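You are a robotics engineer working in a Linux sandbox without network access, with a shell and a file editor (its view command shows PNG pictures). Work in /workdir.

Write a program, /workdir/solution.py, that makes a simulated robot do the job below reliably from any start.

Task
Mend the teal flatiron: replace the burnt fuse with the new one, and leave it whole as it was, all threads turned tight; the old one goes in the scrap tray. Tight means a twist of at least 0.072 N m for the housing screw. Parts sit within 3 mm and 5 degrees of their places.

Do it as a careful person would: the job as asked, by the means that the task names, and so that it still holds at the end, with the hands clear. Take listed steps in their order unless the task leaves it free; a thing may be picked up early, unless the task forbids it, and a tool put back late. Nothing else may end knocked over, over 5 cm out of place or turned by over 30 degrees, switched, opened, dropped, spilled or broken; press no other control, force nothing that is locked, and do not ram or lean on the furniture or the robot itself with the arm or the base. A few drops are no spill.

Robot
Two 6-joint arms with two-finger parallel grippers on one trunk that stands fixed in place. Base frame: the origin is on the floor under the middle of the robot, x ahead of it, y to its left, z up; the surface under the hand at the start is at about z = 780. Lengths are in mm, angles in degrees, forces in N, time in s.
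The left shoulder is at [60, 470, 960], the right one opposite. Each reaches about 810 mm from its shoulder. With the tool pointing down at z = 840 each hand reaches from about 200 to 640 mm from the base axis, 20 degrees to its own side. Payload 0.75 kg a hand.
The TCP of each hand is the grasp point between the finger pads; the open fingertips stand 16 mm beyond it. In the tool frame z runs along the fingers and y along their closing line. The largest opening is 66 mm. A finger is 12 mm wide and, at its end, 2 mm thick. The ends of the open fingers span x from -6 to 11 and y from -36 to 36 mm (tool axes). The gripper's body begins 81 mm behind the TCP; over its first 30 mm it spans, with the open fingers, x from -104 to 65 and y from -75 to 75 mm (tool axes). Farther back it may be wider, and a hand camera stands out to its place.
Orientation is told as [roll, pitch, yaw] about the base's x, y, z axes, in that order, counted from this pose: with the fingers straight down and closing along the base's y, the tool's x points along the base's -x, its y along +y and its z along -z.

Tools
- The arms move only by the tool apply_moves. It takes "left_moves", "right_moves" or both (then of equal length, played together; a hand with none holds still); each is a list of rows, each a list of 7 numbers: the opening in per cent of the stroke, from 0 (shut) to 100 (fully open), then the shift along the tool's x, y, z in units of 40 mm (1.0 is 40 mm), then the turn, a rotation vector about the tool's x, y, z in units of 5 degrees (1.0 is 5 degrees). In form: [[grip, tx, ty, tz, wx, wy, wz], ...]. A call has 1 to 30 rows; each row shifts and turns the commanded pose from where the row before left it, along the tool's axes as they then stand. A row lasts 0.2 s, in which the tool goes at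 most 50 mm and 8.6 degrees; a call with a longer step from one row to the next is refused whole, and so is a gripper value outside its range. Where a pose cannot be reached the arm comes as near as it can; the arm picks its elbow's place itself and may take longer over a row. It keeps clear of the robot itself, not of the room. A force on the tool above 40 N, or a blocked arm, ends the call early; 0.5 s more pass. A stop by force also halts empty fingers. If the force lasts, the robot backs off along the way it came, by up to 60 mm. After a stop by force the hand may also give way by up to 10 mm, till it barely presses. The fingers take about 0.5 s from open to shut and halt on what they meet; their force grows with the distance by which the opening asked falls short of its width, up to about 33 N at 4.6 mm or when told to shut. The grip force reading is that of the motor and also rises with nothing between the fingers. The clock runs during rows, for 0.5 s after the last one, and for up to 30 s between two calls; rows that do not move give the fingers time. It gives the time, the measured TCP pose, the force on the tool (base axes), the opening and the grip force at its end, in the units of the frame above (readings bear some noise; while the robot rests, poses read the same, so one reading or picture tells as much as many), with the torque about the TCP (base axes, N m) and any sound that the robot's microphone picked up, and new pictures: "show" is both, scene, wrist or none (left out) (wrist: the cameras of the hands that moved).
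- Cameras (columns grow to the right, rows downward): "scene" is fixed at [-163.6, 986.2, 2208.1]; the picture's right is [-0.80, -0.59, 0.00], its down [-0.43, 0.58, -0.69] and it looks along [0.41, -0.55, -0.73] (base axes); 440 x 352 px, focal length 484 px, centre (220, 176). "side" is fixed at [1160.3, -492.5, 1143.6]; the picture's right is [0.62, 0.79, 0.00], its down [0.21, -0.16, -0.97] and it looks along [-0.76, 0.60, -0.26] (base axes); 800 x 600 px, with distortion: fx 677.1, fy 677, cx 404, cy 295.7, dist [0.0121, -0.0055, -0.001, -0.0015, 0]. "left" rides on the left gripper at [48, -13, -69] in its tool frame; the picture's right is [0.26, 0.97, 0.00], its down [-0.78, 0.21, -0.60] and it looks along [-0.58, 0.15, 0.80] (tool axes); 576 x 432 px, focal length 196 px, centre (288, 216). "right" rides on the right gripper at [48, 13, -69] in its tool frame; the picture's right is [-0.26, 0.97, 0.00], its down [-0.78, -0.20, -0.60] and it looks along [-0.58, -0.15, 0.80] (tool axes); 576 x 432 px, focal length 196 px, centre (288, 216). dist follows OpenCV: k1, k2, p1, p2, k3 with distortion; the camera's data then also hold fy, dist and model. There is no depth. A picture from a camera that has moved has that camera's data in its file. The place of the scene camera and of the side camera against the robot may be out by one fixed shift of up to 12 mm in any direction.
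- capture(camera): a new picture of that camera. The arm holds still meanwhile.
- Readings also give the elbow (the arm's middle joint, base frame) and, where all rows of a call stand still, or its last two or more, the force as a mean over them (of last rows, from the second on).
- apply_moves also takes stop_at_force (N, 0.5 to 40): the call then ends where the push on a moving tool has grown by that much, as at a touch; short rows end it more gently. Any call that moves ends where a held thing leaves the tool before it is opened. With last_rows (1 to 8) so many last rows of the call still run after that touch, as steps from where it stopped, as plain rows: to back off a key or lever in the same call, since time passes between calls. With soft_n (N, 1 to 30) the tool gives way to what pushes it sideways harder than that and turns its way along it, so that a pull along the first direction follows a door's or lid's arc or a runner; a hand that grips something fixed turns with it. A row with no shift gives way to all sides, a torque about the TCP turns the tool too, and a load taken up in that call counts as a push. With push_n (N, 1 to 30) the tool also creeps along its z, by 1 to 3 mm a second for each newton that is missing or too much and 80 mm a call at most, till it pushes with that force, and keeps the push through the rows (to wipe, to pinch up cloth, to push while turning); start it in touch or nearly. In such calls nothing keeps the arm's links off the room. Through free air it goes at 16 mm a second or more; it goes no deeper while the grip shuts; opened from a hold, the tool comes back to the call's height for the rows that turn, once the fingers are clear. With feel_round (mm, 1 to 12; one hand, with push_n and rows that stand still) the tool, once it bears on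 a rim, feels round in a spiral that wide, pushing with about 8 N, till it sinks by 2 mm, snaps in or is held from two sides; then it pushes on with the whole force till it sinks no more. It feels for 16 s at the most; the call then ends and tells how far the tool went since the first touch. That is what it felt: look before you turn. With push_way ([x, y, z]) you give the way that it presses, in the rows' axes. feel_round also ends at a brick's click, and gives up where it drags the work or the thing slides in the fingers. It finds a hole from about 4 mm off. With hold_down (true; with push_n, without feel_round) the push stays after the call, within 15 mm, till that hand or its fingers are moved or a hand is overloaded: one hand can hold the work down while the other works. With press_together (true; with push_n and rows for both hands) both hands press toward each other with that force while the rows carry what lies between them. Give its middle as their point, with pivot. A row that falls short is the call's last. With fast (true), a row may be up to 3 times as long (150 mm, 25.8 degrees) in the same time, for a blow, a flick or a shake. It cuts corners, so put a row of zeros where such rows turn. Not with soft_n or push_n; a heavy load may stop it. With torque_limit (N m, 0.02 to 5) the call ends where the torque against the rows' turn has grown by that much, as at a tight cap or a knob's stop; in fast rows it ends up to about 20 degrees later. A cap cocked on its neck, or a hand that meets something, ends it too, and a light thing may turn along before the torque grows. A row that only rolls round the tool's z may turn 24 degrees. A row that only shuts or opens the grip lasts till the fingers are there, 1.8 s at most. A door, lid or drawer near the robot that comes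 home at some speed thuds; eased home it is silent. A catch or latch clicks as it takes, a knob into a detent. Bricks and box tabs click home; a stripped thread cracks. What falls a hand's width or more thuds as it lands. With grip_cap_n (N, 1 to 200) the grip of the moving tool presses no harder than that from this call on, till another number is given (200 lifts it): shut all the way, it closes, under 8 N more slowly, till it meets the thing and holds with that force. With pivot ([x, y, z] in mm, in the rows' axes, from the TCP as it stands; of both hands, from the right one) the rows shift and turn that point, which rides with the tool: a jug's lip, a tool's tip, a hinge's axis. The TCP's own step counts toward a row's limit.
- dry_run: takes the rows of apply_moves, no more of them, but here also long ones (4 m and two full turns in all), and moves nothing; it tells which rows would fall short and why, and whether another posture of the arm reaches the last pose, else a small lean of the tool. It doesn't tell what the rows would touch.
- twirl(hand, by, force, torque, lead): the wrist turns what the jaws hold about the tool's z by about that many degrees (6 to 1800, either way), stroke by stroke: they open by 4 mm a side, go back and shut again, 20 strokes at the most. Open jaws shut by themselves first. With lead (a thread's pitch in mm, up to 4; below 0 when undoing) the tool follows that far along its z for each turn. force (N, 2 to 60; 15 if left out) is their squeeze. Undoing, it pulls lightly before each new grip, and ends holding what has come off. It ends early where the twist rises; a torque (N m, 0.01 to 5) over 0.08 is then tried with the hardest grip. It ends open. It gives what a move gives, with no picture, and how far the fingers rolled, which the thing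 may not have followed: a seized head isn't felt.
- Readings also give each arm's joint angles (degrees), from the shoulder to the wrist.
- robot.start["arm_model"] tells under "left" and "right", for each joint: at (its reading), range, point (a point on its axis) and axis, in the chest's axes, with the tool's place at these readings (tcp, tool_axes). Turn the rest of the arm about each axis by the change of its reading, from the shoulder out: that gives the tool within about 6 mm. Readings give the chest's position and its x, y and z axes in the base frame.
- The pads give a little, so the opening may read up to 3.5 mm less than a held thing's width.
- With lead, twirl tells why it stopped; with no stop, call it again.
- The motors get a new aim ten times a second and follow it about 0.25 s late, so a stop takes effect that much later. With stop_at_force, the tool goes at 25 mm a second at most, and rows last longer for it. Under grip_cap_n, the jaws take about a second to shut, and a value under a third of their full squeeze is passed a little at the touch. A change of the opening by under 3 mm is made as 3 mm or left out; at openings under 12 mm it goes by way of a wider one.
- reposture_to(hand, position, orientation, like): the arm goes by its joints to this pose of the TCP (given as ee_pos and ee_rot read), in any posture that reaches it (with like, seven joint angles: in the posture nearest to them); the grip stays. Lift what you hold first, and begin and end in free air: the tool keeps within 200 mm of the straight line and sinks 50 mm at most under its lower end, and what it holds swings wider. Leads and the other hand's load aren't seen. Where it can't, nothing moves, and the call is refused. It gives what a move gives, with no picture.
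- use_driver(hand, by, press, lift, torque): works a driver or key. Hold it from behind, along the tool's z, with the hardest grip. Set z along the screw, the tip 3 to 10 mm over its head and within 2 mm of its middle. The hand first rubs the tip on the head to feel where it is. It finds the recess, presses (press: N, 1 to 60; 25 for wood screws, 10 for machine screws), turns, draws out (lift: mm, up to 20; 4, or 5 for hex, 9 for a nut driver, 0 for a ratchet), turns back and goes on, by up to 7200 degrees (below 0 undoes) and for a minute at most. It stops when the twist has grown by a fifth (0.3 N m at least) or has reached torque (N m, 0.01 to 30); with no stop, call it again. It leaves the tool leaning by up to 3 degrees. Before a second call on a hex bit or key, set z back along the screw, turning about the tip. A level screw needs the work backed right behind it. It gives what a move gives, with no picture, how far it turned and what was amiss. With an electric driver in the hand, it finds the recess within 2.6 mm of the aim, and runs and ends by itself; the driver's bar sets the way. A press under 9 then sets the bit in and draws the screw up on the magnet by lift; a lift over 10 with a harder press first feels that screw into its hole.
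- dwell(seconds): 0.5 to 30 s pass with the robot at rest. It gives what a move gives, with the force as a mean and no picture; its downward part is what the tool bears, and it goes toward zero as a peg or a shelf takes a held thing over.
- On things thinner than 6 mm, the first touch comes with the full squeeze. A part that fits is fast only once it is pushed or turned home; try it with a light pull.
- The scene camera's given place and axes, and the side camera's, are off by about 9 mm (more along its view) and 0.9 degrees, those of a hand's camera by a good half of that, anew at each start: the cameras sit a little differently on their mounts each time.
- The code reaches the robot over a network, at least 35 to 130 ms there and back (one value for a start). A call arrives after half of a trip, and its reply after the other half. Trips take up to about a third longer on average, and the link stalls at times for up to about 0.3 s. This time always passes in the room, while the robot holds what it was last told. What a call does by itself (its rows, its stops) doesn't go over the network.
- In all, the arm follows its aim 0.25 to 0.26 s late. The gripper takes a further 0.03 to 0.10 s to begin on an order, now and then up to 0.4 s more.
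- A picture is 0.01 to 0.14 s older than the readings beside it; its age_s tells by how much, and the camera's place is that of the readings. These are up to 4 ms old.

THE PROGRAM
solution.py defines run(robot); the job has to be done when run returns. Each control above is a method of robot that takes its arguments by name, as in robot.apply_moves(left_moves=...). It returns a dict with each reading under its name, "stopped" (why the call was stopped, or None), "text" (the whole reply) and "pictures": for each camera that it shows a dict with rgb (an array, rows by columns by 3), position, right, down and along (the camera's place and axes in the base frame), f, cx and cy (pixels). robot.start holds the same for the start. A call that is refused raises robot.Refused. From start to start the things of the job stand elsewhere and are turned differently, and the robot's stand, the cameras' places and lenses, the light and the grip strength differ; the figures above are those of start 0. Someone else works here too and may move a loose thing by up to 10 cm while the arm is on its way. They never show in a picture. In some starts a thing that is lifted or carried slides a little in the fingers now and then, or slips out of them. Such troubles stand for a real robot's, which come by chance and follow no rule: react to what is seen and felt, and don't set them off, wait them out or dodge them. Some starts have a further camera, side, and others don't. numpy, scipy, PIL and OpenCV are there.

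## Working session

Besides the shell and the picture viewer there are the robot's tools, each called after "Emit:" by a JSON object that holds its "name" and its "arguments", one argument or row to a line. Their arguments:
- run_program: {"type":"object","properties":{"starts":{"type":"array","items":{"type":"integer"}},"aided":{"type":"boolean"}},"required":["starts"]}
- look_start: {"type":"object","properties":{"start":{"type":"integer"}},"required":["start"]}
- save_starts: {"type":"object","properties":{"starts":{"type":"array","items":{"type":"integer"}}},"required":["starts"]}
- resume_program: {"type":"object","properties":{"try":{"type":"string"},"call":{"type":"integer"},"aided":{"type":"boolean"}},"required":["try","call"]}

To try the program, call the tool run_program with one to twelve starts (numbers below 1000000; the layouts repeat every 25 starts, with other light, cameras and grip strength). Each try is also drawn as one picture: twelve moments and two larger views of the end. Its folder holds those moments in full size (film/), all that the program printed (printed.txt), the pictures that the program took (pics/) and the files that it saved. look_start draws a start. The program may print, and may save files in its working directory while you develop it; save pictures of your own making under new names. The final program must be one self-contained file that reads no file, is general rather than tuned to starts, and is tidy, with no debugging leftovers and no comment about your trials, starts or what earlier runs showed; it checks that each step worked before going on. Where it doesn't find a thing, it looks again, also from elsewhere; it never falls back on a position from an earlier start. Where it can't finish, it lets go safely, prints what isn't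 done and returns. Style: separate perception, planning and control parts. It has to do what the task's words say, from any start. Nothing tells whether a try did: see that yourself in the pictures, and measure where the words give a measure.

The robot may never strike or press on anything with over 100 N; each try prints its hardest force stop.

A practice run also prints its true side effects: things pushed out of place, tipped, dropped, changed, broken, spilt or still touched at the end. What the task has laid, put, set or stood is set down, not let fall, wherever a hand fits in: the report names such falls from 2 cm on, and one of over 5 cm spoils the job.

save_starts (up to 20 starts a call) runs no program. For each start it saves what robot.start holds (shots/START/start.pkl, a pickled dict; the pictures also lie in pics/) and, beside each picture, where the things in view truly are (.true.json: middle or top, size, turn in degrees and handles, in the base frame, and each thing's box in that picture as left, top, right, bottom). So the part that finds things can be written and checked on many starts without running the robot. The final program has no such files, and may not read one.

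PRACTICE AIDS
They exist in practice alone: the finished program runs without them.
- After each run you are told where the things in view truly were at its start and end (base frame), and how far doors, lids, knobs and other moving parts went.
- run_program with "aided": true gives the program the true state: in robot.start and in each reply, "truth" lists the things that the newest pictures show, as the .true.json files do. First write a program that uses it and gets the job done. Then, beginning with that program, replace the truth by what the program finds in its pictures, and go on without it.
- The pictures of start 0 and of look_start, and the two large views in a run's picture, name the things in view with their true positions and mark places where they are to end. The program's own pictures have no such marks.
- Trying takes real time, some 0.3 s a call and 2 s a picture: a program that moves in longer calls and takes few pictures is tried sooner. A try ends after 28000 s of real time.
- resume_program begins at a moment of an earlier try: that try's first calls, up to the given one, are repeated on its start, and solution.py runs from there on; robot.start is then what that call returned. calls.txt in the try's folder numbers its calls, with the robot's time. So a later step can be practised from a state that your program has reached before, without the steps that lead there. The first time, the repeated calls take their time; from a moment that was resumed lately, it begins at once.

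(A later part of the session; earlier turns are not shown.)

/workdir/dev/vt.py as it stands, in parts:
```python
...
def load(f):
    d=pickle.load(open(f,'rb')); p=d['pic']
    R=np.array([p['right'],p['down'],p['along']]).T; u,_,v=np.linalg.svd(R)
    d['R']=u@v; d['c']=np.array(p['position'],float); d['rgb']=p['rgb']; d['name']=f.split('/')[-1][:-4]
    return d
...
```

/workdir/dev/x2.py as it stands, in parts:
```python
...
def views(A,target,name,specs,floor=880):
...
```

```bash
cd /workdir; python3 - <<'E'
import pickle,glob,numpy as np
for r in sorted(glob.glob('runs/05[78]_*')):
    try: am,V=pickle.load(open(r+'/views.pkl','rb'))
    except Exception as e: continue
    last=None
    for k,d in enumerate(V):
        S=[t for t in d['truth'] if 'screw' in t['name'] and 'driver' not in t['name']]
        H=[t for t in d['truth'] if t['name'].endswith('housing') or 'teal' in t['name']]
        for s in S:
            if (s.get('tilt') or 0)>14 and (s['centre'],s.get('tilt'))!=last:
                last=(s['centre'],s.get('tilt'))
                print(r[5:],k,'held',d['held'],{a:b for a,b in s.items() if a not in('box','name')},[ (h['centre'],h.get('yaw'),h.get('tilt')) for h in H][:1])
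E
```

```text
057_start100 54 held None {'centre': [456.0, 119.0, 855.0], 'size': [9.0, 9.0, 15.0], 'yaw': -41.0, 'tilt': 19, 'foot_top_z': [847.0, 864.0]} [([455.0, 38.0, 874.0], 90.0, 0)]
057_start100 181 held None {'centre': [461.0, -66.0, 856.0], 'size': [9.0, 9.0, 15.0], 'yaw': 164.0, 'tilt': 63, 'foot_top_z': [847.0, 865.0]} [([456.0, 38.0, 874.0], 91.0, 0)]
057_start100 188 held None {'centre': [460.0, -71.0, 856.0], 'size': [9.0, 9.0, 15.0], 'yaw': -156.0, 'tilt': 50, 'foot_top_z': [847.0, 866.0]} [([455.0, 39.0, 874.0], 91.0, 0)]
057_start100 194 held None {'centre': [458.0, -70.0, 855.0], 'size': [9.0, 9.0, 15.0], 'yaw': 71.0, 'tilt': 19, 'foot_top_z': [846.0, 864.0]} [([456.0, 39.0, 874.0], 91.0, 0)]
057_start100 195 held None {'centre': [458.0, -70.0, 855.0], 'size': [9.0, 9.0, 15.0], 'yaw': -31.0, 'tilt': 17, 'foot_top_z': [846.0, 864.0]} [([456.0, 39.0, 874.0], 91.0, 0)]
057_start101 19 held None {'centre': [844.0, -204.0, 809.0], 'size': [7.0, 7.0, 8.0], 'yaw': 120.0, 'tilt': 72, 'foot_top_z': [804.0, 813.0]} [([404.0, -18.0, 874.0], 90.0, 0)]
057_start103 20 held None {'centre': [894.0, -104.0, 809.0], 'size': [7.0, 7.0, 8.0], 'yaw': 120.0, 'tilt': 72, 'foot_top_z': [804.0, 813.0]} [([454.0, 83.0, 874.0], 90.0, 0)]
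057_start104 97 held None {'centre': [402.0, 118.0, 855.0], 'size': [9.0, 9.0, 15.0], 'yaw': 90.0, 'tilt': 23, 'foot_top_z': [846.0, 864.0]} [([405.0, 35.0, 874.0], 91.0, 0)]
057_start108 19 held None {'centre': [944.0, -54.0, 809.0], 'size': [7.0, 7.0, 8.0], 'yaw': 120.0, 'tilt': 72, 'foot_top_z': [804.0, 813.0]} [([504.0, 132.0, 874.0], 90.0, 0)]
057_start110 19 held None {'centre': [794.0, -154.0, 809.0], 'size': [7.0, 7.0, 8.0], 'yaw': 120.0, 'tilt': 72, 'foot_top_z': [804.0, 813.0]} [([354.0, 32.0, 874.0], 90.0, 0)]
057_start110 127 held None {'centre': [352.0, 117.0, 856.0], 'size': [9.0, 9.0, 15.0], 'yaw': 127.0, 'tilt': 37, 'foot_top_z': [847.0, 866.0]} [([355.0, 34.0, 874.0], 91.0, 0)]
057_start110 129 held None {'centre': [313.0, 144.0, 796.0], 'size': [9.0, 9.0, 15.0], 'yaw': -77.0, 'tilt': 76, 'foot_top_z': [789.0, 803.0]} [([354.0, 35.0, 874.0], 91.0, 0)]
057_start110 170 held None {'centre': [312.0, 144.0, 796.0], 'size': [9.0, 9.0, 15.0], 'yaw': -77.0, 'tilt': 76, 'foot_top_z': [789.0, 803.0]} [([354.0, 39.0, 874.0], 91.0, 0)]
057_start112 19 held None {'centre': [844.0, -54.0, 809.0], 'size': [7.0, 7.0, 8.0], 'yaw': 120.0, 'tilt': 72, 'foot_top_z': [804.0, 813.0]} [([404.0, 132.0, 874.0], 90.0, 0)]
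057_start112 135 held None {'centre': [405.0, 216.0, 857.0], 'size': [9.0, 9.0, 15.0], 'yaw': -165.0, 'tilt': 36, 'foot_top_z': [847.0, 866.0]} [([405.0, 132.0, 874.0], 90.0, 0)]
057_start112 138 held None {'centre': [404.0, 218.0, 856.0], 'size': [9.0, 9.0, 15.0], 'yaw': 108.0, 'tilt': 46, 'foot_top_z': [846.0, 866.0]} [([403.0, 134.0, 874.0], 91.0, 0)]
057_start112 139 held None {'centre': [404.0, 218.0, 856.0], 'size': [9.0, 9.0, 15.0], 'yaw': -16.0, 'tilt': 43, 'foot_top_z': [846.0, 866.0]} [([403.0, 134.0, 874.0], 91.0, 0)]
057_start112 140 held None {'centre': [406.0, 218.0, 855.0], 'size': [9.0, 9.0, 15.0], 'yaw': -119.0, 'tilt': 33, 'foot_top_z': [846.0, 864.0]} [([405.0, 135.0, 874.0], 90.0, 0)]
057_start112 141 held None {'centre': [407.0, 217.0, 855.0], 'size': [9.0, 9.0, 15.0], 'yaw': 162.0, 'tilt': 22, 'foot_top_z': [846.0, 864.0]} [([406.0, 137.0, 874.0], 90.0, 0)]
057_start117 50 held None {'centre': [459.0, 218.0, 855.0], 'size': [9.0, 9.0, 15.0], 'yaw': 139.0, 'tilt': 17, 'foot_top_z': [846.0, 864.0]} [([456.0, 136.0, 874.0], 89.0, 0)]
058_start125 18 held None {'centre': [894.0, -154.0, 809.0], 'size': [7.0, 7.0, 8.0], 'yaw': 120.0, 'tilt': 72, 'foot_top_z': [804.0, 813.0]} [([454.0, 32.0, 874.0], 90.0, 0)]
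058_start126 38 held None {'centre': [409.0, 63.0, 855.0], 'size': [9.0, 9.0, 15.0], 'yaw': 120.0, 'tilt': 15, 'foot_top_z': [846.0, 864.0]} [([407.0, -18.0, 874.0], 89.0, 0)]
058_start126 39 held None {'centre': [410.0, 65.0, 855.0], 'size': [9.0, 9.0, 15.0], 'yaw': -131.0, 'tilt': 24, 'foot_top_z': [846.0, 864.0]} [([407.0, -18.0, 874.0], 89.0, 0)]
058_start126 57 held None {'centre': [405.0, -123.0, 856.0], 'size': [9.0, 9.0, 15.0], 'yaw': 112.0, 'tilt': 44, 'foot_top_z': [847.0, 865.0]} [([404.0, -17.0, 874.0], 92.0, 0)]
058_start129 19 held None {'centre': [844.0, -154.0, 809.0], 'size': [7.0, 7.0, 8.0], 'yaw': 120.0, 'tilt': 72, 'foot_top_z': [804.0, 813.0]} [([404.0, 32.0, 874.0], 90.0, 0)]
058_start129 102 held None {'centre': [404.0, -68.0, 856.0], 'size': [9.0, 9.0, 15.0], 'yaw': 70.0, 'tilt': 47, 'foot_top_z': [846.0, 866.0]} [([406.0, 37.0, 874.0], 90.0, 0)]
058_start129 105 held None {'centre': [844.0, -154.0, 809.0], 'size': [7.0, 7.0, 8.0], 'yaw': 120.0, 'tilt': 72, 'foot_top_z': [804.0, 813.0]} [([407.0, 37.0, 874.0], 91.0, 0)]
058_start130 18 held None {'centre': [794.0, -54.0, 809.0], 'size': [7.0, 7.0, 8.0], 'yaw': 120.0, 'tilt': 72, 'foot_top_z': [804.0, 813.0]} [([354.0, 132.0, 874.0], 90.0, 0)]
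058_start137 19 held None {'centre': [844.0, -54.0, 809.0], 'size': [7.0, 7.0, 8.0], 'yaw': 120.0, 'tilt': 72, 'foot_top_z': [804.0, 813.0]} [([404.0, 132.0, 874.0], 90.0, 0)]
058_start137 60 held None {'centre': [408.0, 24.0, 857.0], 'size': [9.0, 9.0, 15.0], 'yaw': 23.0, 'tilt': 37, 'foot_top_z': [847.0, 866.0]} [([404.0, 132.0, 874.0], 90.0, 0)]
058_start142 26 held heel rest {'centre': [894.0, -54.0, 809.0], 'size': [7.0, 7.0, 8.0], 'yaw': 120.0, 'tilt': 72, 'foot_top_z': [804.0, 813.0]} [([454.0, 132.0, 874.0], 90.0, 0)]
058_start142 64 held None {'centre': [456.0, 20.0, 857.0], 'size': [9.0, 9.0, 15.0], 'yaw': 53.0, 'tilt': 66, 'foot_top_z': [849.0, 864.0]} [([457.0, 132.0, 874.0], 90.0, 0)]
058_start142 65 held None {'centre': [455.0, 20.0, 856.0], 'size': [9.0, 9.0, 15.0], 'yaw': 52.0, 'tilt': 66, 'foot_top_z': [848.0, 865.0]} [([456.0, 131.0, 874.0], 90.0, 0)]
058_start142 66 held None {'centre': [454.0, 19.0, 857.0], 'size': [9.0, 9.0, 15.0], 'yaw': 111.0, 'tilt': 67, 'foot_top_z': [848.0, 865.0]} [([456.0, 131.0, 874.0], 90.0, 0)]
058_start142 67 held None {'centre': [455.0, 20.0, 857.0], 'size': [9.0, 9.0, 15.0], 'yaw': 125.0, 'tilt': 66, 'foot_top_z': [848.0, 865.0]} [([456.0, 132.0, 874.0], 90.0, 0)]
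058_start142 70 held None {'centre': [454.0, 20.0, 857.0], 'size': [9.0, 9.0, 15.0], 'yaw': 154.0, 'tilt': 68, 'foot_top_z': [848.0, 865.0]} [([456.0, 133.0, 874.0], 90.0, 0)]
058_start142 71 held None {'centre': [455.0, 21.0, 857.0], 'size': [9.0, 9.0, 15.0], 'yaw': 153.0, 'tilt': 68, 'foot_top_z': [848.0, 865.0]} [([456.0, 133.0, 874.0], 90.0, 0)]
058_start142 72 held None {'centre': [451.0, 17.0, 858.0], 'size': [9.0, 9.0, 15.0], 'yaw': 149.0, 'tilt': 84, 'foot_top_z': [851.0, 865.0]} [([456.0, 132.0, 874.0], 89.0, 0)]
058_start142 73 held None {'centre': [456.0, 7.0, 836.0], 'size': [9.0, 9.0, 15.0], 'yaw': -46.0, 'tilt': 160, 'foot_top_z': [827.0, 846.0]} [([455.0, 132.0, 874.0], 89.0, 0)]
058_start142 76 held None {'centre': [456.0, 7.0, 836.0], 'size': [9.0, 9.0, 15.0], 'yaw': -45.0, 'tilt': 159, 'foot_top_z': [827.0, 846.0]} [([456.0, 132.0, 874.0], 89.0, 0)]
058_start142 77 held None {'centre': [456.0, 7.0, 836.0], 'size': [9.0, 9.0, 15.0], 'yaw': -45.0, 'tilt': 156, 'foot_top_z': [827.0, 846.0]} [([456.0, 133.0, 874.0], 89.0, 0)]
058_start142 78 held None {'centre': [456.0, 7.0, 836.0], 'size': [9.0, 9.0, 15.0], 'yaw': -45.0, 'tilt': 158, 'foot_top_z': [827.0, 846.0]} [([455.0, 132.0, 874.0], 89.0, 0)]
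058_start142 79 held None {'centre': [456.0, 7.0, 836.0], 'size': [9.0, 9.0, 15.0], 'yaw': -45.0, 'tilt': 159, 'foot_top_z': [827.0, 846.0]} [([455.0, 132.0, 874.0], 89.0, 0)]
058_start142 82 held None {'centre': [456.0, 7.0, 836.0], 'size': [9.0, 9.0, 15.0], 'yaw': -46.0, 'tilt': 160, 'foot_top_z': [827.0, 846.0]} [([455.0, 132.0, 874.0], 89.0, 0)]
058_start142 83 held None {'centre': [455.0, 7.0, 836.0], 'size': [9.0, 9.0, 15.0], 'yaw': -45.0, 'tilt': 160, 'foot_top_z': [827.0, 846.0]} [([455.0, 132.0, 874.0], 89.0, 0)]
058_start142 84 held None {'centre': [455.0, 7.0, 836.0], 'size': [9.0, 9.0, 15.0], 'yaw': -45.0, 'tilt': 159, 'foot_top_z': [827.0, 846.0]} [([455.0, 132.0, 874.0], 89.0, 0)]
058_start142 85 held None {'centre': [455.0, 7.0, 836.0], 'size': [9.0, 9.0, 15.0], 'yaw': -45.0, 'tilt': 157, 'foot_top_z': [827.0, 846.0]} [([455.0, 132.0, 874.0], 89.0, 0)]
058_start147 112 held None {'centre': [501.0, 267.0, 856.0], 'size': [9.0, 9.0, 15.0], 'yaw': 17.0, 'tilt': 49, 'foot_top_z': [846.0, 866.0]} [([504.0, 183.0, 874.0], 90.0, 0)]
058_start147 115 held None {'centre': [505.0, 267.0, 857.0], 'size': [9.0, 9.0, 15.0], 'yaw': 10.0, 'tilt': 41, 'foot_top_z': [848.0, 866.0]} [([505.0, 182.0, 874.0], 90.0, 0)]
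058_start147 116 held None {'centre': [508.0, 266.0, 856.0], 'size': [9.0, 9.0, 15.0], 'yaw': -5.0, 'tilt': 64, 'foot_top_z': [847.0, 865.0]} [([505.0, 181.0, 874.0], 90.0, 0)]
058_start147 117 held None {'centre': [504.0, 259.0, 857.0], 'size': [9.0, 9.0, 15.0], 'yaw': 2.0, 'tilt': 79, 'foot_top_z': [850.0, 864.0]} [([505.0, 181.0, 874.0], 90.0, 0)]
058_start147 118 held None {'centre': [505.0, 261.0, 857.0], 'size': [9.0, 9.0, 15.0], 'yaw': 18.0, 'tilt': 78, 'foot_top_z': [850.0, 864.0]} [([505.0, 181.0, 874.0], 90.0, 0)]
058_start147 119 held None {'centre': [501.0, 262.0, 857.0], 'size': [9.0, 9.0, 15.0], 'yaw': -96.0, 'tilt': 80, 'foot_top_z': [850.0, 864.0]} [([505.0, 181.0, 874.0], 90.0, 0)]
058_start147 120 held None {'centre': [503.0, 264.0, 857.0], 'size': [9.0, 9.0, 15.0], 'yaw': -122.0, 'tilt': 79, 'foot_top_z': [849.0, 865.0]} [([505.0, 181.0, 874.0], 90.0, 0)]
058_start147 125 held None {'centre': [504.0, 263.0, 857.0], 'size': [9.0, 9.0, 15.0], 'yaw': -127.0, 'tilt': 79, 'foot_top_z': [850.0, 865.0]} [([505.0, 181.0, 874.0], 90.0, 0)]
058_start148 54 held None {'centre': [357.0, -26.0, 856.0], 'size': [9.0, 9.0, 15.0], 'yaw': -109.0, 'tilt': 32, 'foot_top_z': [847.0, 866.0]} [([354.0, 84.0, 874.0], 92.0, 0)]
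058_start148 54 held None {'centre': [353.0, 163.0, 856.0], 'size': [9.0, 9.0, 15.0], 'yaw': -174.0, 'tilt': 31, 'foot_top_z': [847.0, 865.0]} [([354.0, 84.0, 874.0], 92.0, 0)]
058_start148 55 held None {'centre': [357.0, -26.0, 856.0], 'size': [9.0, 9.0, 15.0], 'yaw': -109.0, 'tilt': 32, 'foot_top_z': [847.0, 866.0]} [([354.0, 84.0, 874.0], 92.0, 0)]
058_start148 55 held None {'centre': [353.0, 163.0, 856.0], 'size': [9.0, 9.0, 15.0], 'yaw': -174.0, 'tilt': 31, 'foot_top_z': [847.0, 865.0]} [([354.0, 84.0, 874.0], 92.0, 0)]
058_start148 56 held None {'centre': [357.0, -26.0, 856.0], 'size': [9.0, 9.0, 15.0], 'yaw': -109.0, 'tilt': 32, 'foot_top_z': [847.0, 866.0]} [([354.0, 84.0, 874.0], 92.0, 0)]
058_start148 56 held None {'centre': [353.0, 163.0, 856.0], 'size': [9.0, 9.0, 15.0], 'yaw': -174.0, 'tilt': 31, 'foot_top_z': [847.0, 865.0]} [([354.0, 84.0, 874.0], 92.0, 0)]
058_start148 57 held None {'centre': [357.0, -26.0, 856.0], 'size': [9.0, 9.0, 15.0], 'yaw': -109.0, 'tilt': 32, 'foot_top_z': [847.0, 866.0]} [([354.0, 84.0, 874.0], 92.0, 0)]
058_start148 57 held None {'centre': [353.0, 163.0, 856.0], 'size': [9.0, 9.0, 15.0], 'yaw': -174.0, 'tilt': 31, 'foot_top_z': [847.0, 865.0]} [([354.0, 84.0, 874.0], 92.0, 0)]
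058_start148 58 held None {'centre': [357.0, -26.0, 856.0], 'size': [9.0, 9.0, 15.0], 'yaw': -109.0, 'tilt': 32, 'foot_top_z': [847.0, 866.0]} [([354.0, 84.0, 874.0], 92.0, 0)]
058_start148 58 held None {'centre': [353.0, 163.0, 856.0], 'size': [9.0, 9.0, 15.0], 'yaw': -174.0, 'tilt': 31, 'foot_top_z': [847.0, 865.0]} [([354.0, 84.0, 874.0], 92.0, 0)]
058_start148 59 held None {'centre': [357.0, -26.0, 856.0], 'size': [9.0, 9.0, 15.0], 'yaw': -109.0, 'tilt': 32, 'foot_top_z': [847.0, 866.0]} [([354.0, 84.0, 874.0], 92.0, 0)]
058_start148 59 held None {'centre': [353.0, 163.0, 856.0], 'size': [9.0, 9.0, 15.0], 'yaw': -174.0, 'tilt': 31, 'foot_top_z': [847.0, 865.0]} [([354.0, 84.0, 874.0], 92.0, 0)]
058_start148 60 held None {'centre': [357.0, -26.0, 856.0], 'size': [9.0, 9.0, 15.0], 'yaw': -109.0, 'tilt': 32, 'foot_top_z': [847.0, 866.0]} [([354.0, 84.0, 874.0], 92.0, 0)]
058_start148 60 held None {'centre': [353.0, 163.0, 856.0], 'size': [9.0, 9.0, 15.0], 'yaw': -174.0, 'tilt': 31, 'foot_top_z': [847.0, 865.0]} [([354.0, 84.0, 874.0], 92.0, 0)]
058_start148 61 held None {'centre': [357.0, -26.0, 856.0], 'size': [9.0, 9.0, 15.0], 'yaw': -109.0, 'tilt': 32, 'foot_top_z': [847.0, 866.0]} [([354.0, 84.0, 874.0], 92.0, 0)]
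058_start148 61 held None {'centre': [353.0, 163.0, 856.0], 'size': [9.0, 9.0, 15.0], 'yaw': -174.0, 'tilt': 31, 'foot_top_z': [847.0, 865.0]} [([354.0, 84.0, 874.0], 92.0, 0)]
058_start148 62 held None {'centre': [357.0, -26.0, 856.0], 'size': [9.0, 9.0, 15.0], 'yaw': -109.0, 'tilt': 32, 'foot_top_z': [847.0, 866.0]} [([354.0, 84.0, 874.0], 92.0, 0)]
058_start148 62 held None {'centre': [353.0, 163.0, 856.0], 'size': [9.0, 9.0, 15.0], 'yaw': -174.0, 'tilt': 31, 'foot_top_z': [847.0, 865.0]} [([354.0, 84.0, 874.0], 92.0, 0)]
058_start148 64 held None {'centre': [357.0, -26.0, 856.0], 'size': [9.0, 9.0, 15.0], 'yaw': -109.0, 'tilt': 32, 'foot_top_z': [847.0, 866.0]} [([354.0, 84.0, 874.0], 92.0, 0)]
058_start148 64 held None {'centre': [353.0, 163.0, 856.0], 'size': [9.0, 9.0, 15.0], 'yaw': -174.0, 'tilt': 31, 'foot_top_z': [847.0, 865.0]} [([354.0, 84.0, 874.0], 92.0, 0)]
```

```bash
cd /workdir; grep -H "left the tool\|slipped" runs/05[4578]_*/log.txt | cut -c1-230; echo; for r in 058_start137 058_start148; do echo $r; grep -n "==\|\*\*" runs/$r/log.txt | tail -22 | cut -c1-150; done
```

```text
runs/054_start26/log.txt: 670.5  337   !! [] stopped in row 24 (left hand): the held thing left the tool; the commanded pose is now the measured one F [ 1.  -2.   1.2]
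runs/054_start26/log.txt: 671.3  338  ** Mishap stopped in row 24 (left hand): the held thing left the tool; the commanded pose is now the measured one
runs/054_start30/log.txt: 291.4  159   !! [] stopped in row 8 (right hand): the held thing left the tool; the commanded pose is now the measured one F [2.2 2.4 0.2]
runs/054_start30/log.txt: 292.2  160  ** Mishap stopped in row 8 (right hand): the held thing left the tool; the commanded pose is now the measured one
runs/054_start42/log.txt: 440.4  225   !! [] stopped in row 7 (right hand): the held thing left the tool; the commanded pose is now the measured one F [-0.8 -0.5  0.4]
runs/054_start42/log.txt: 441.2  226  ** Mishap stopped in row 7 (right hand): the held thing left the tool; the commanded pose is now the measured one
runs/057_start100/log.txt: 418.4  226   TEXT stopped in row 24 (left hand): the held thing left the tool; the commanded pose is now the measured one
runs/057_start100/log.txt: 418.4  226   !! [] stopped in row 24 (left hand): the held thing left the tool; the commanded pose is now the measured one F [-1.1  0.   0.5]
runs/057_start100/log.txt: 443.0  242   TEXT stopped in row 14 (left hand): the held thing left the tool; the commanded pose is now the measured one
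runs/057_start100/log.txt: 443.0  242   !! [] stopped in row 14 (left hand): the held thing left the tool; the commanded pose is now the measured one F [-0.2  0.5  1.2]
runs/057_start100/log.txt: 491.9  274   TEXT stopped in row 24 (left hand): the held thing left the tool; the commanded pose is now the measured one
runs/057_start100/log.txt: 491.9  274   !! [] stopped in row 24 (left hand): the held thing left the tool; the commanded pose is now the measured one F [-1.3  0.9 -0.6]
runs/057_start100/log.txt: 918.6  523   TEXT stopped in row 8 (right hand): the held thing left the tool; the commanded pose is now the measured one
runs/057_start100/log.txt: 918.6  523   !! [] stopped in row 8 (right hand): the held thing left the tool; the commanded pose is now the measured one F [-0.7 -0.1  0.1]
runs/057_start100/log.txt: 935.1  534   TEXT stopped in row 24 (right hand): the held thing left the tool; the commanded pose is now the measured one
runs/057_start100/log.txt: 935.1  534   !! [] stopped in row 24 (right hand): the held thing left the tool; the commanded pose is now the measured one F [-1.1 -0.6 -0.4]
runs/057_start100/log.txt:1857.7 1139   TEXT stopped in row 24 (left hand): the held thing left the tool; the commanded pose is now the measured one
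runs/057_start100/log.txt:1857.7 1139   !! [] stopped in row 24 (left hand): the held thing left the tool; the commanded pose is now the measured one F [-0.6 -0.1 -0.3]
runs/057_start100/log.txt:1975.8 1214   TEXT stopped in row 24 (left hand): the held thing left the tool; the commanded pose is now the measured one
runs/057_start100/log.txt:1975.8 1214   !! [] stopped in row 24 (left hand): the held thing left the tool; the commanded pose is now the measured one F [ 1.1 -1.   2.5]
runs/057_start100/log.txt:2045.1 1252   !! [] stopped in row 24 (left hand): the held thing left the tool; the commanded pose is now the measured one F [ 0.8 -0.5  0.3]
runs/057_start100/log.txt:2095.3 1284   !! [] stopped in row 24 (left hand): the held thing left the tool; the commanded pose is now the measured one F [ 0.4 -0.8  0.1]
runs/057_start100/log.txt:2128.1 1304   !! [] stopped in row 24 (left hand): the held thing left the tool; the commanded pose is now the measured one F [ 0.6 -0.5  1.2]
runs/057_start100/log.txt:2141.8 1313   !! [] stopped in row 24 (left hand): the held thing left the tool; the commanded pose is now the measured one F [-0.6  0.6  0.5]
runs/057_start100/log.txt:2160.9 1327   !! [] stopped in row 24 (left hand): the held thing left the tool; the commanded pose is now the measured one F [ 0.8 -0.9  1.4]
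runs/057_start100/log.txt:2215.6 1364   !! [] stopped in row 24 (left hand): the held thing left the tool; the commanded pose is now the measured one F [-0.5  0.   0.7]
runs/057_start100/log.txt:2332.5 1439   !! [] stopped in row 24 (left hand): the held thing left the tool; the commanded pose is now the measured one F [ 0.9 -1.7  0.9]
runs/057_start100/log.txt:2347.3 1450   !! [] stopped in row 16 (left hand): the held thing left the tool; the commanded pose is now the measured one F [ 1.1 -0.7  0.5]
runs/057_start101/log.txt: 438.9  241   TEXT stopped in row 16 (left hand): the held thing left the tool; the commanded pose is now the measured one
runs/057_start101/log.txt: 438.9  241   !! [] stopped in row 16 (left hand): the held thing left the tool; the commanded pose is now the measured one F [-0.5 -0.1  0.6]
runs/057_start103/log.txt: 373.2  209   TEXT stopped in row 16 (left hand): the held thing left the tool; the commanded pose is now the measured one
runs/057_start103/log.txt: 373.2  209   !! [] stopped in row 16 (left hand): the held thing left the tool; the commanded pose is now the measured one F [ 2.2 -1.   1. ]
runs/057_start103/log.txt: 500.2  296   TEXT stopped in row 24 (left hand): the held thing left the tool; the commanded pose is now the measured one
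runs/057_start103/log.txt: 500.2  296   !! [] stopped in row 24 (left hand): the held thing left the tool; the commanded pose is now the measured one F [ 2.5 -1.3  1. ]
runs/057_start104/log.txt: 340.5  190   TEXT stopped in row 24 (left hand): the held thing left the tool; the commanded pose is now the measured one
runs/057_start104/log.txt: 340.5  190   !! [] stopped in row 24 (left hand): the held thing left the tool; the commanded pose is now the measured one F [-0.1 -0.6  0. ]
runs/057_start104/log.txt: 369.1  210   TEXT stopped in row 24 (left hand): the held thing left the tool; the commanded pose is now the measured one
runs/057_start104/log.txt: 369.1  210   !! [] stopped in row 24 (left hand): the held thing left the tool; the commanded pose is now the measured one F [0.4 0.8 5.2]
runs/057_start104/log.txt: 430.6  253   TEXT stopped in row 24 (left hand): the held thing left the tool; the commanded pose is now the measured one
runs/057_start104/log.txt: 430.6  253   !! [] stopped in row 24 (left hand): the held thing left the tool; the commanded pose is now the measured one F [ 1.3 -1.8  0.7]
runs/057_start104/log.txt:2296.4 1522   TEXT stopped in row 16 (left hand): the held thing left the tool; the commanded pose is now the measured one
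runs/057_start104/log.txt:2296.4 1522   !! [] stopped in row 16 (left hand): the held thing left the tool; the commanded pose is now the measured one F [-2.  -0.1 -0.4]
runs/057_start104/log.txt:2469.2 1628   TEXT stopped in row 24 (left hand): the held thing left the tool; the commanded pose is now the measured one
runs/057_start104/log.txt:2469.2 1628   !! [] stopped in row 24 (left hand): the held thing left the tool; the commanded pose is now the measured one F [ 1.5 -0.6  0.2]
runs/057_start104/log.txt:2842.2 1869  TEXT stopped in row 4 (right hand): the held thing left the tool; the commanded pose is now the measured one
runs/057_start104/log.txt:2842.2 1869  !! [] stopped in row 4 (right hand): the held thing left the tool; the commanded pose is now the measured one F [1.3 1.5 0.3]
runs/057_start104/log.txt:2859.6 1881   TEXT stopped in row 24 (right hand): the held thing left the tool; the commanded pose is now the measured one
runs/057_start104/log.txt:2859.6 1881   !! [] stopped in row 24 (right hand): the held thing left the tool; the commanded pose is now the measured one F [-0.1  1.3  0.9]
runs/057_start104/log.txt:2929.4 1932  TEXT stopped in row 4 (right hand): the held thing left the tool; the commanded pose is now the measured one
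runs/057_start104/log.txt:2929.4 1932  !! [] stopped in row 4 (right hand): the held thing left the tool; the commanded pose is now the measured one F [-0.5 -1.  -0.9]
runs/057_start104/log.txt:2993.8 1980   TEXT stopped in row 24 (right hand): the held thing left the tool; the commanded pose is now the measured one
runs/057_start104/log.txt:2993.8 1980   !! [] stopped in row 24 (right hand): the held thing left the tool; the commanded pose is now the measured one F [ 0.3  1.3 -0.4]
runs/057_start110/log.txt: 458.8  256   TEXT stopped in row 24 (left hand): the held thing left the tool; the commanded pose is now the measured one
runs/057_start110/log.txt: 458.8  256   !! [] stopped in row 24 (left hand): the held thing left the tool; the commanded pose is now the measured one F [-2.4  0.7  0.7]
runs/057_start112/log.txt: 433.8  240   TEXT stopped in row 24 (left hand): the held thing left the tool; the commanded pose is now the measured one
runs/057_start112/log.txt: 433.8  240   !! [] stopped in row 24 (left hand): the held thing left the tool; the commanded pose is now the measured one F [-0.5  0.   2.6]
runs/057_start112/log.txt:1461.7  864     TEXT stopped in row 5 (left hand): the held thing left the tool; the commanded pose is now the measured one
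runs/057_start112/log.txt:1461.7  864     !! [] stopped in row 5 (left hand): the held thing left the tool; the commanded pose is now the measured one F [ 0.5  0.  -2.9]
runs/057_start112/log.txt:1462.5  865      ** Mishap the skirt slipped from the fingers
runs/057_start112/log.txt:2308.3 1466   TEXT stopped in row 24 (left hand): the held thing left the tool; the commanded pose is now the measured one
runs/057_start112/log.txt:2308.3 1466   !! [] stopped in row 24 (left hand): the held thing left the tool; the commanded pose is now the measured one F [ 1.3  0.1 -0.5]
runs/057_start112/log.txt:2787.0 1813  TEXT stopped in row 3 (left hand): the held thing left the tool; the commanded pose is now the measured one
runs/057_start112/log.txt:2787.0 1813  !! [] stopped in row 3 (left hand): the held thing left the tool; the commanded pose is now the measured one F [ 0.6 -2.3 -0.1]
runs/057_start112/log.txt:2802.7 1823   TEXT stopped in row 24 (left hand): the held thing left the tool; the commanded pose is now the measured one
runs/057_start112/log.txt:2802.7 1823   !! [] stopped in row 24 (left hand): the held thing left the tool; the commanded pose is now the measured one F [-0.7  0.   2.2]
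runs/057_start112/log.txt:2950.6 1932   !! [] stopped in row 24 (left hand): the held thing left the tool; the commanded pose is now the measured one F [-0.2 -0.3  0.2]
runs/057_start112/log.txt:3078.6 2027  !! [] stopped in row 3 (left hand): the held thing left the tool; the commanded pose is now the measured one F [-0.8  0.4 -0.1]
runs/057_start122/log.txt: 350.9  194   TEXT stopped in row 24 (left hand): the held thing left the tool; the commanded pose is now the measured one
runs/057_start122/log.txt: 350.9  194   !! [] stopped in row 24 (left hand): the held thing left the tool; the commanded pose is now the measured one F [ 1.2 -2.4  0.9]
runs/057_start122/log.txt: 386.4  214   TEXT stopped in row 24 (left hand): the held thing left the tool; the commanded pose is now the measured one
runs/057_start122/log.txt: 386.4  214   !! [] stopped in row 24 (left hand): the held thing left the tool; the commanded pose is now the measured one F [ 0.7 -1.   2.1]
runs/058_start125/log.txt: 512.8  226   TEXT stopped in row 24 (left hand): the held thing left the tool; the commanded pose is now the measured one
runs/058_start125/log.txt: 512.8  226   !! [] stopped in row 24 (left hand): the held thing left the tool; the commanded pose is now the measured one F [ 1.5 -1.9  1.7]
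runs/058_start125/log.txt:1599.3  771   TEXT stopped in row 24 (left hand): the held thing left the tool; the commanded pose is now the measured one
runs/058_start125/log.txt:1599.3  771   !! [] stopped in row 24 (left hand): the held thing left the tool; the commanded pose is now the measured one F [-2.4  2.1  0.7]
runs/058_start125/log.txt:1624.2  782   TEXT stopped in row 24 (left hand): the held thing left the tool; the commanded pose is now the measured one
runs/058_start125/log.txt:1624.2  782   !! [] stopped in row 24 (left hand): the held thing left the tool; the commanded pose is now the measured one F [ 0.1 -0.2  0.9]
runs/058_start125/log.txt:1901.9  912   TEXT stopped in row 24 (right hand): the held thing left the tool; the commanded pose is now the measured one
runs/058_start125/log.txt:1901.9  912   !! [] stopped in row 24 (right hand): the held thing left the tool; the commanded pose is now the measured one F [0.8 0.5 0.3]
runs/058_start127/log.txt:1329.1  704  TEXT stopped in row 4 (left hand): the held thing left the tool; the commanded pose is now the measured one
runs/058_start127/log.txt:1329.1  704  !! [] stopped in row 4 (left hand): the held thing left the tool; the commanded pose is now the measured one F [ 2.5 -2.7  0.9]
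runs/058_start127/log.txt:1329.8  705   ** Mishap the tank slipped from the fingers
runs/058_start127/log.txt:1413.7  768  TEXT stopped in row 7 (left hand): the held thing left the tool; the commanded pose is now the measured one
runs/058_start127/log.txt:1413.7  768  !! ['heard: thud'] stopped in row 7 (left hand): the held thing left the tool; the commanded pose is now the measured one F [ 3.  -1.8  1.8]
runs/058_start127/log.txt:1414.5  769   ** Mishap the housing slipped from the fingers
runs/058_start127/log.txt:1640.6  888   TEXT stopped in row 24 (left hand): the held thing left the tool; the commanded pose is now the measured one
runs/058_start127/log.txt:1640.6  888   !! [] stopped in row 24 (left hand): the held thing left the tool; the commanded pose is now the measured one F [-0.2 -0.8  0.4]
runs/058_start127/log.txt:2085.1 1144   TEXT stopped in row 24 (right hand): the held thing left the tool; the commanded pose is now the measured one
runs/058_start127/log.txt:2085.1 1144   !! [] stopped in row 24 (right hand): the held thing left the tool; the commanded pose is now the measured one F [0.5 0.8 0.1]
runs/058_start127/log.txt:2128.5 1158   TEXT stopped in row 15 (right hand): the held thing left the tool; the commanded pose is now the measured one
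runs/058_start127/log.txt:2128.5 1158   !! [] stopped in row 15 (right hand): the held thing left the tool; the commanded pose is now the measured one F [0.3 0.5 1.4]
runs/058_start128/log.txt: 698.2  336   TEXT stopped in row 14 (right hand): the held thing left the tool; the commanded pose is now the measured one
runs/058_start128/log.txt: 698.2  336   !! [] stopped in row 14 (right hand): the held thing left the tool; the commanded pose is now the measured one F [-0.7 -0.5 -0.2]
runs/058_start128/log.txt: 778.3  356   TEXT stopped in row 24 (right hand): the held thing left the tool; the commanded pose is now the measured one
runs/058_start128/log.txt: 778.3  356   !! [] stopped in row 24 (right hand): the held thing left the tool; the commanded pose is now the measured one F [2.9 2.3 2. ]
runs/058_start130/log.txt:1924.3 1105   TEXT stopped in row 13 (left hand): the held thing left the tool; the commanded pose is now the measured one
runs/058_start130/log.txt:1924.3 1105   !! [] stopped in row 13 (left hand): the held thing left the tool; the commanded pose is now the measured one F [-0.4  0.3 -0.5]
runs/058_start130/log.txt:1941.2 1115   TEXT stopped in row 24 (left hand): the held thing left the tool; the commanded pose is now the measured one
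runs/058_start130/log.txt:1941.2 1115   !! [] stopped in row 24 (left hand): the held thing left the tool; the commanded pose is now the measured one F [-0.2  0.3  1.3]
runs/058_start130/log.txt:2264.7 1263   TEXT stopped in row 21 (right hand): the held thing left the tool; the commanded pose is now the measured one
runs/058_start130/log.txt:2264.7 1263   !! [] stopped in row 21 (right hand): the held thing left the tool; the commanded pose is now the measured one F [-0.2  0.2  0.2]
runs/058_start133/log.txt: 663.7  334   TEXT stopped in row 24 (right hand): the held thing left the tool; the commanded pose is now the measured one
runs/058_start133/log.txt: 663.7  334   !! [] stopped in row 24 (right hand): the held thing left the tool; the commanded pose is now the measured one F [-5.3 -5.1 -0.5]
runs/058_start133/log.txt: 684.4  346   TEXT stopped in row 16 (right hand): the held thing left the tool; the commanded pose is now the measured one
runs/058_start133/log.txt: 684.4  346   !! [] stopped in row 16 (right hand): the held thing left the tool; the commanded pose is now the measured one F [-0.3 -0.8  0.8]
runs/058_start133/log.txt: 749.1  397   TEXT stopped in row 7 (right hand): the held thing left the tool; the commanded pose is now the measured one
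runs/058_start133/log.txt: 749.1  397   !! [] stopped in row 7 (right hand): the held thing left the tool; the commanded pose is now the measured one F [-5.5 -4.1  0.2]
runs/058_start133/log.txt: 823.3  439   TEXT stopped in row 15 (right hand): the held thing left the tool; the commanded pose is now the measured one
runs/058_start133/log.txt: 823.3  439   !! [] stopped in row 15 (right hand): the held thing left the tool; the commanded pose is now the measured one F [-3.  -1.9  0.9]
runs/058_start133/log.txt:1157.4  576   TEXT stopped in row 24 (right hand): the held thing left the tool; the commanded pose is now the measured one
runs/058_start133/log.txt:1157.4  576   !! [] stopped in row 24 (right hand): the held thing left the tool; the commanded pose is now the measured one F [-1.6 -1.4 -0.9]
runs/058_start133/log.txt:1854.9 1042   TEXT stopped in row 23 (left hand): the held thing left the tool; the commanded pose is now the measured one
runs/058_start133/log.txt:1854.9 1042   !! [] stopped in row 23 (left hand): the held thing left the tool; the commanded pose is now the measured one F [-2.3  0.3 -0.9]
runs/058_start133/log.txt:1881.6 1056   TEXT stopped in row 24 (left hand): the held thing left the tool; the commanded pose is now the measured one
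runs/058_start133/log.txt:1881.6 1056   !! [] stopped in row 24 (left hand): the held thing left the tool; the commanded pose is now the measured one F [-0.8 -0.5  1.2]
runs/058_start133/log.txt:1950.8 1094   TEXT stopped in row 23 (left hand): the held thing left the tool; the commanded pose is now the measured one
runs/058_start133/log.txt:1950.8 1094   !! [] stopped in row 23 (left hand): the held thing left the tool; the commanded pose is now the measured one F [0.6 0.3 0.5]
runs/058_start133/log.txt:2295.5 1266   !! [] stopped in row 7 (right hand): the held thing left the tool; the commanded pose is now the measured one F [-0.3  0.2  2.3]
runs/058_start133/log.txt:2346.5 1302   !! [] stopped in row 24 (right hand): the held thing left the tool; the commanded pose is now the measured one F [-1.3  0.3  0.6]
runs/058_start133/log.txt:2362.1 1315   !! [] stopped in row 14 (right hand): the held thing left the tool; the commanded pose is now the measured one F [4.7 4.  1.4]
runs/058_start133/log.txt:2418.3 1364   !! [] stopped in row 16 (right hand): the held thing left the tool; the commanded pose is now the measured one F [-3.8 -3.7  0.2]
runs/058_start133/log.txt:2433.6 1377   !! [] stopped in row 15 (right hand): the held thing left the tool; the commanded pose is now the measured one F [-0.7  1.1  1.5]
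runs/058_start133/log.txt:2491.7 1421   !! [] stopped in row 22 (right hand): the held thing left the tool; the commanded pose is now the measured one F [4.6 4.1 1.1]
runs/058_start133/log.txt:2535.4 1449   !! [] stopped in row 24 (right hand): the held thing left the tool; the commanded pose is now the measured one F [0.1 1.3 0.5]
runs/058_start133/log.txt:2556.0 1467   !! [] stopped in row 15 (right hand): the held thing left the tool; the commanded pose is now the measured one F [4.5 4.5 1.8]
runs/058_start133/log.txt:2574.4 1479   !! [] stopped in row 24 (right hand): the held thing left the tool; the commanded pose is now the measured one F [-0.5 -0.5  0.3]
runs/058_start133/log.txt:2590.5 1490   !! [] stopped in row 22 (right hand): the held thing left the tool; the commanded pose is now the measured one F [0.7 0.8 0.4]
runs/058_start133/log.txt:2602.7 1499   !! [] stopped in row 15 (right hand): the held thing left the tool; the commanded pose is now the measured one F [-0.5 -0.4  0.8]
runs/058_start133/log.txt:2706.8 1558   !! [] stopped in row 23 (right hand): the held thing left the tool; the commanded pose is now the measured one F [3.7 3.8 1. ]
runs/058_start133/log.txt:2729.6 1570   !! [] stopped in row 16 (right hand): the held thing left the tool; the commanded pose is now the measured one F [0.9 0.8 1.2]
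runs/058_start133/log.txt:2791.7 1600   !! [] stopped in row 8 (right hand): the held thing left the tool; the commanded pose is now the measured one F [0.2 1.5 0.8]
runs/058_start133/log.txt:2803.1 1612   !! [] stopped in row 5 (right hand): the held thing left the tool; the commanded pose is now the measured one F [-0.6 -1.7  0.4]
runs/058_start133/log.txt:2890.0 1653   !! [] stopped in row 7 (right hand): the held thing left the tool; the commanded pose is now the measured one F [-2.1 -1.8 -0.7]
runs/058_start133/log.txt:2944.3 1696   !! [] stopped in row 23 (right hand): the held thing left the tool; the commanded pose is now the measured one F [0.8 1.1 1.7]
runs/058_start133/log.txt:2987.4 1723   !! [] stopped in row 22 (right hand): the held thing left the tool; the commanded pose is now the measured one F [-1.6  0.9  1.1]
runs/058_start133/log.txt:3011.5 1742   !! [] stopped in row 23 (right hand): the held thing left the tool; the commanded pose is now the measured one F [3.2 4.3 0.3]
runs/058_start133/log.txt:3025.2 1753   !! [] stopped in row 16 (right hand): the held thing left the tool; the commanded pose is now the measured one F [1.1 2.3 1.6]
runs/058_start135/log.txt:1141.5  564     TEXT stopped in row 6 (left hand): the held thing left the tool; the commanded pose is now the measured one
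runs/058_start135/log.txt:1141.5  564     !! [] stopped in row 6 (left hand): the held thing left the tool; the commanded pose is now the measured one F [ 0.1  0.8 -2.5]
runs/058_start135/log.txt:1142.3  565      ** Mishap the skirt slipped from the fingers
runs/058_start135/log.txt:1507.1  787   TEXT stopped in row 24 (left hand): the held thing left the tool; the commanded pose is now the measured one
runs/058_start135/log.txt:1507.1  787   !! [] stopped in row 24 (left hand): the held thing left the tool; the commanded pose is now the measured one F [-0.1 -1.5  1.6]
runs/058_start137/log.txt: 742.0  341   TEXT stopped in row 6 (right hand): the held thing left the tool; the commanded pose is now the measured one
runs/058_start137/log.txt: 742.0  341   !! [] stopped in row 6 (right hand): the held thing left the tool; the commanded pose is now the measured one F [-3.9 -5.  -0.5]
runs/058_start137/log.txt: 931.0  410    TEXT stopped in row 6 (left hand): the held thing left the tool; the commanded pose is now the measured one
runs/058_start137/log.txt: 931.0  410    !! [] stopped in row 6 (left hand): the held thing left the tool; the commanded pose is now the measured one F [ 0.2  0.3 -2.1]
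runs/058_start137/log.txt: 931.7  411     ** Mishap the housing slipped from the fingers
runs/058_start142/log.txt: 626.6  313   TEXT stopped in row 15 (right hand): the held thing left the tool; the commanded pose is now the measured one
runs/058_start142/log.txt: 626.6  313   !! [] stopped in row 15 (right hand): the held thing left the tool; the commanded pose is now the measured one F [3.5 3.9 3. ]
runs/058_start142/log.txt: 761.5  413   TEXT stopped in row 14 (right hand): the held thing left the tool; the commanded pose is now the measured one
runs/058_start142/log.txt: 761.5  413   !! [] stopped in row 14 (right hand): the held thing left the tool; the commanded pose is now the measured one F [-3.4 -2.   0.6]
runs/058_start142/log.txt: 826.9  450   TEXT stopped in row 24 (right hand): the held thing left the tool; the commanded pose is now the measured one
runs/058_start142/log.txt: 826.9  450   !! [] stopped in row 24 (right hand): the held thing left the tool; the commanded pose is now the measured one F [-2.3 -1.7  4.4]
runs/058_start142/log.txt: 891.7  481   TEXT stopped in row 21 (right hand): the held thing left the tool; the commanded pose is now the measured one
runs/058_start142/log.txt: 891.7  481   !! [] stopped in row 21 (right hand): the held thing left the tool; the commanded pose is now the measured one F [-0.7 -0.5 -0.4]
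runs/058_start142/log.txt:1007.1  535   TEXT stopped in row 16 (right hand): the held thing left the tool; the commanded pose is now the measured one
runs/058_start142/log.txt:1007.1  535   !! [] stopped in row 16 (right hand): the held thing left the tool; the commanded pose is now the measured one F [5.3 5.7 2.4]
runs/058_start147/log.txt: 584.4  263   TEXT stopped in row 7 (right hand): the held thing left the tool; the commanded pose is now the measured one
runs/058_start147/log.txt: 584.4  263   !! [] stopped in row 7 (right hand): the held thing left the tool; the commanded pose is now the measured one F [3.4 2.2 4. ]
runs/058_start147/log.txt: 649.2  309   TEXT stopped in row 24 (right hand): the held thing left the tool; the commanded pose is now the measured one
runs/058_start147/log.txt: 649.2  309   !! [] stopped in row 24 (right hand): the held thing left the tool; the commanded pose is now the measured one F [-2.6 -5.   4.2]
runs/058_start147/log.txt: 719.2  356   TEXT stopped in row 24 (right hand): the held thing left the tool; the commanded pose is now the measured one
runs/058_start147/log.txt: 719.2  356   !! [] stopped in row 24 (right hand): the held thing left the tool; the commanded pose is now the measured one F [-2.1 -2.5  3.4]
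runs/058_start147/log.txt: 757.7  381   TEXT stopped in row 7 (right hand): the held thing left the tool; the commanded pose is now the measured one
runs/058_start147/log.txt: 757.7  381   !! [] stopped in row 7 (right hand): the held thing left the tool; the commanded pose is now the measured one F [ 1.  -0.7  2.3]
runs/058_start147/log.txt: 774.6  393   TEXT stopped in row 23 (right hand): the held thing left the tool; the commanded pose is now the measured one
runs/058_start147/log.txt: 774.6  393   !! [] stopped in row 23 (right hand): the held thing left the tool; the commanded pose is now the measured one F [-1.1 -1.2  1.3]
runs/058_start147/log.txt: 886.3  447   !! [] stopped in row 24 (right hand): the held thing left the tool; the commanded pose is now the measured one F [-2.1 -0.7  0. ]
runs/058_start147/log.txt: 955.3  472   !! [] stopped in row 14 (right hand): the held thing left the tool; the commanded pose is now the measured one F [ 0.4 -1.   0.6]
runs/058_start147/log.txt:1946.2 1004   TEXT stopped in row 14 (left hand): the held thing left the tool; the commanded pose is now the measured one
runs/058_start147/log.txt:1946.2 1004   !! [] stopped in row 14 (left hand): the held thing left the tool; the commanded pose is now the measured one F [1.3 0.2 1.3]
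runs/058_start148/log.txt: 877.9  396    TEXT stopped in row 7 (left hand): the held thing left the tool; the commanded pose is now the measured one
runs/058_start148/log.txt: 877.9  396    !! [] stopped in row 7 (left hand): the held thing left the tool; the commanded pose is now the measured one F [-0.4 -0.2 -1.8]
runs/058_start148/log.txt: 878.6  397     ** Mishap the housing slipped from the fingers

058_start137
2:   0.0    0 == find the iron, the new fuse and the scrap tray wall 0
122: 217.1   92 == take the heel rest off wall 308
165: 309.3  143 == free the needle wall 465
189: 355.2  175 == undo the nose screw wall 553
281: 624.8  285 == undo the rear screw wall 988
384: 898.8  390 == take the housing off wall 1559
409: 931.7  411     ** Mishap the housing slipped from the fingers
410: 931.7  411 == take the housing off wall 1607
454:1012.4  454   ** Stuck the housing is nowhere to be seen
456:1019.4  456 == end wall 1703
058_start148
2:   0.0    0 == find the iron, the new fuse and the scrap tray wall 0
103: 182.5   74 == take the heel rest off wall 253
144: 266.3  128 == free the needle wall 424
167: 318.6  166 == undo the nose screw wall 527
260: 580.6  270 == undo the rear screw wall 954
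350: 843.9  376 == take the housing off wall 1448
375: 878.6  397     ** Mishap the housing slipped from the fingers
376: 878.6  397 == take the housing off wall 1498
423: 970.0  444   ** Stuck the housing is nowhere to be seen
425: 975.6  446 == end wall 1602
```

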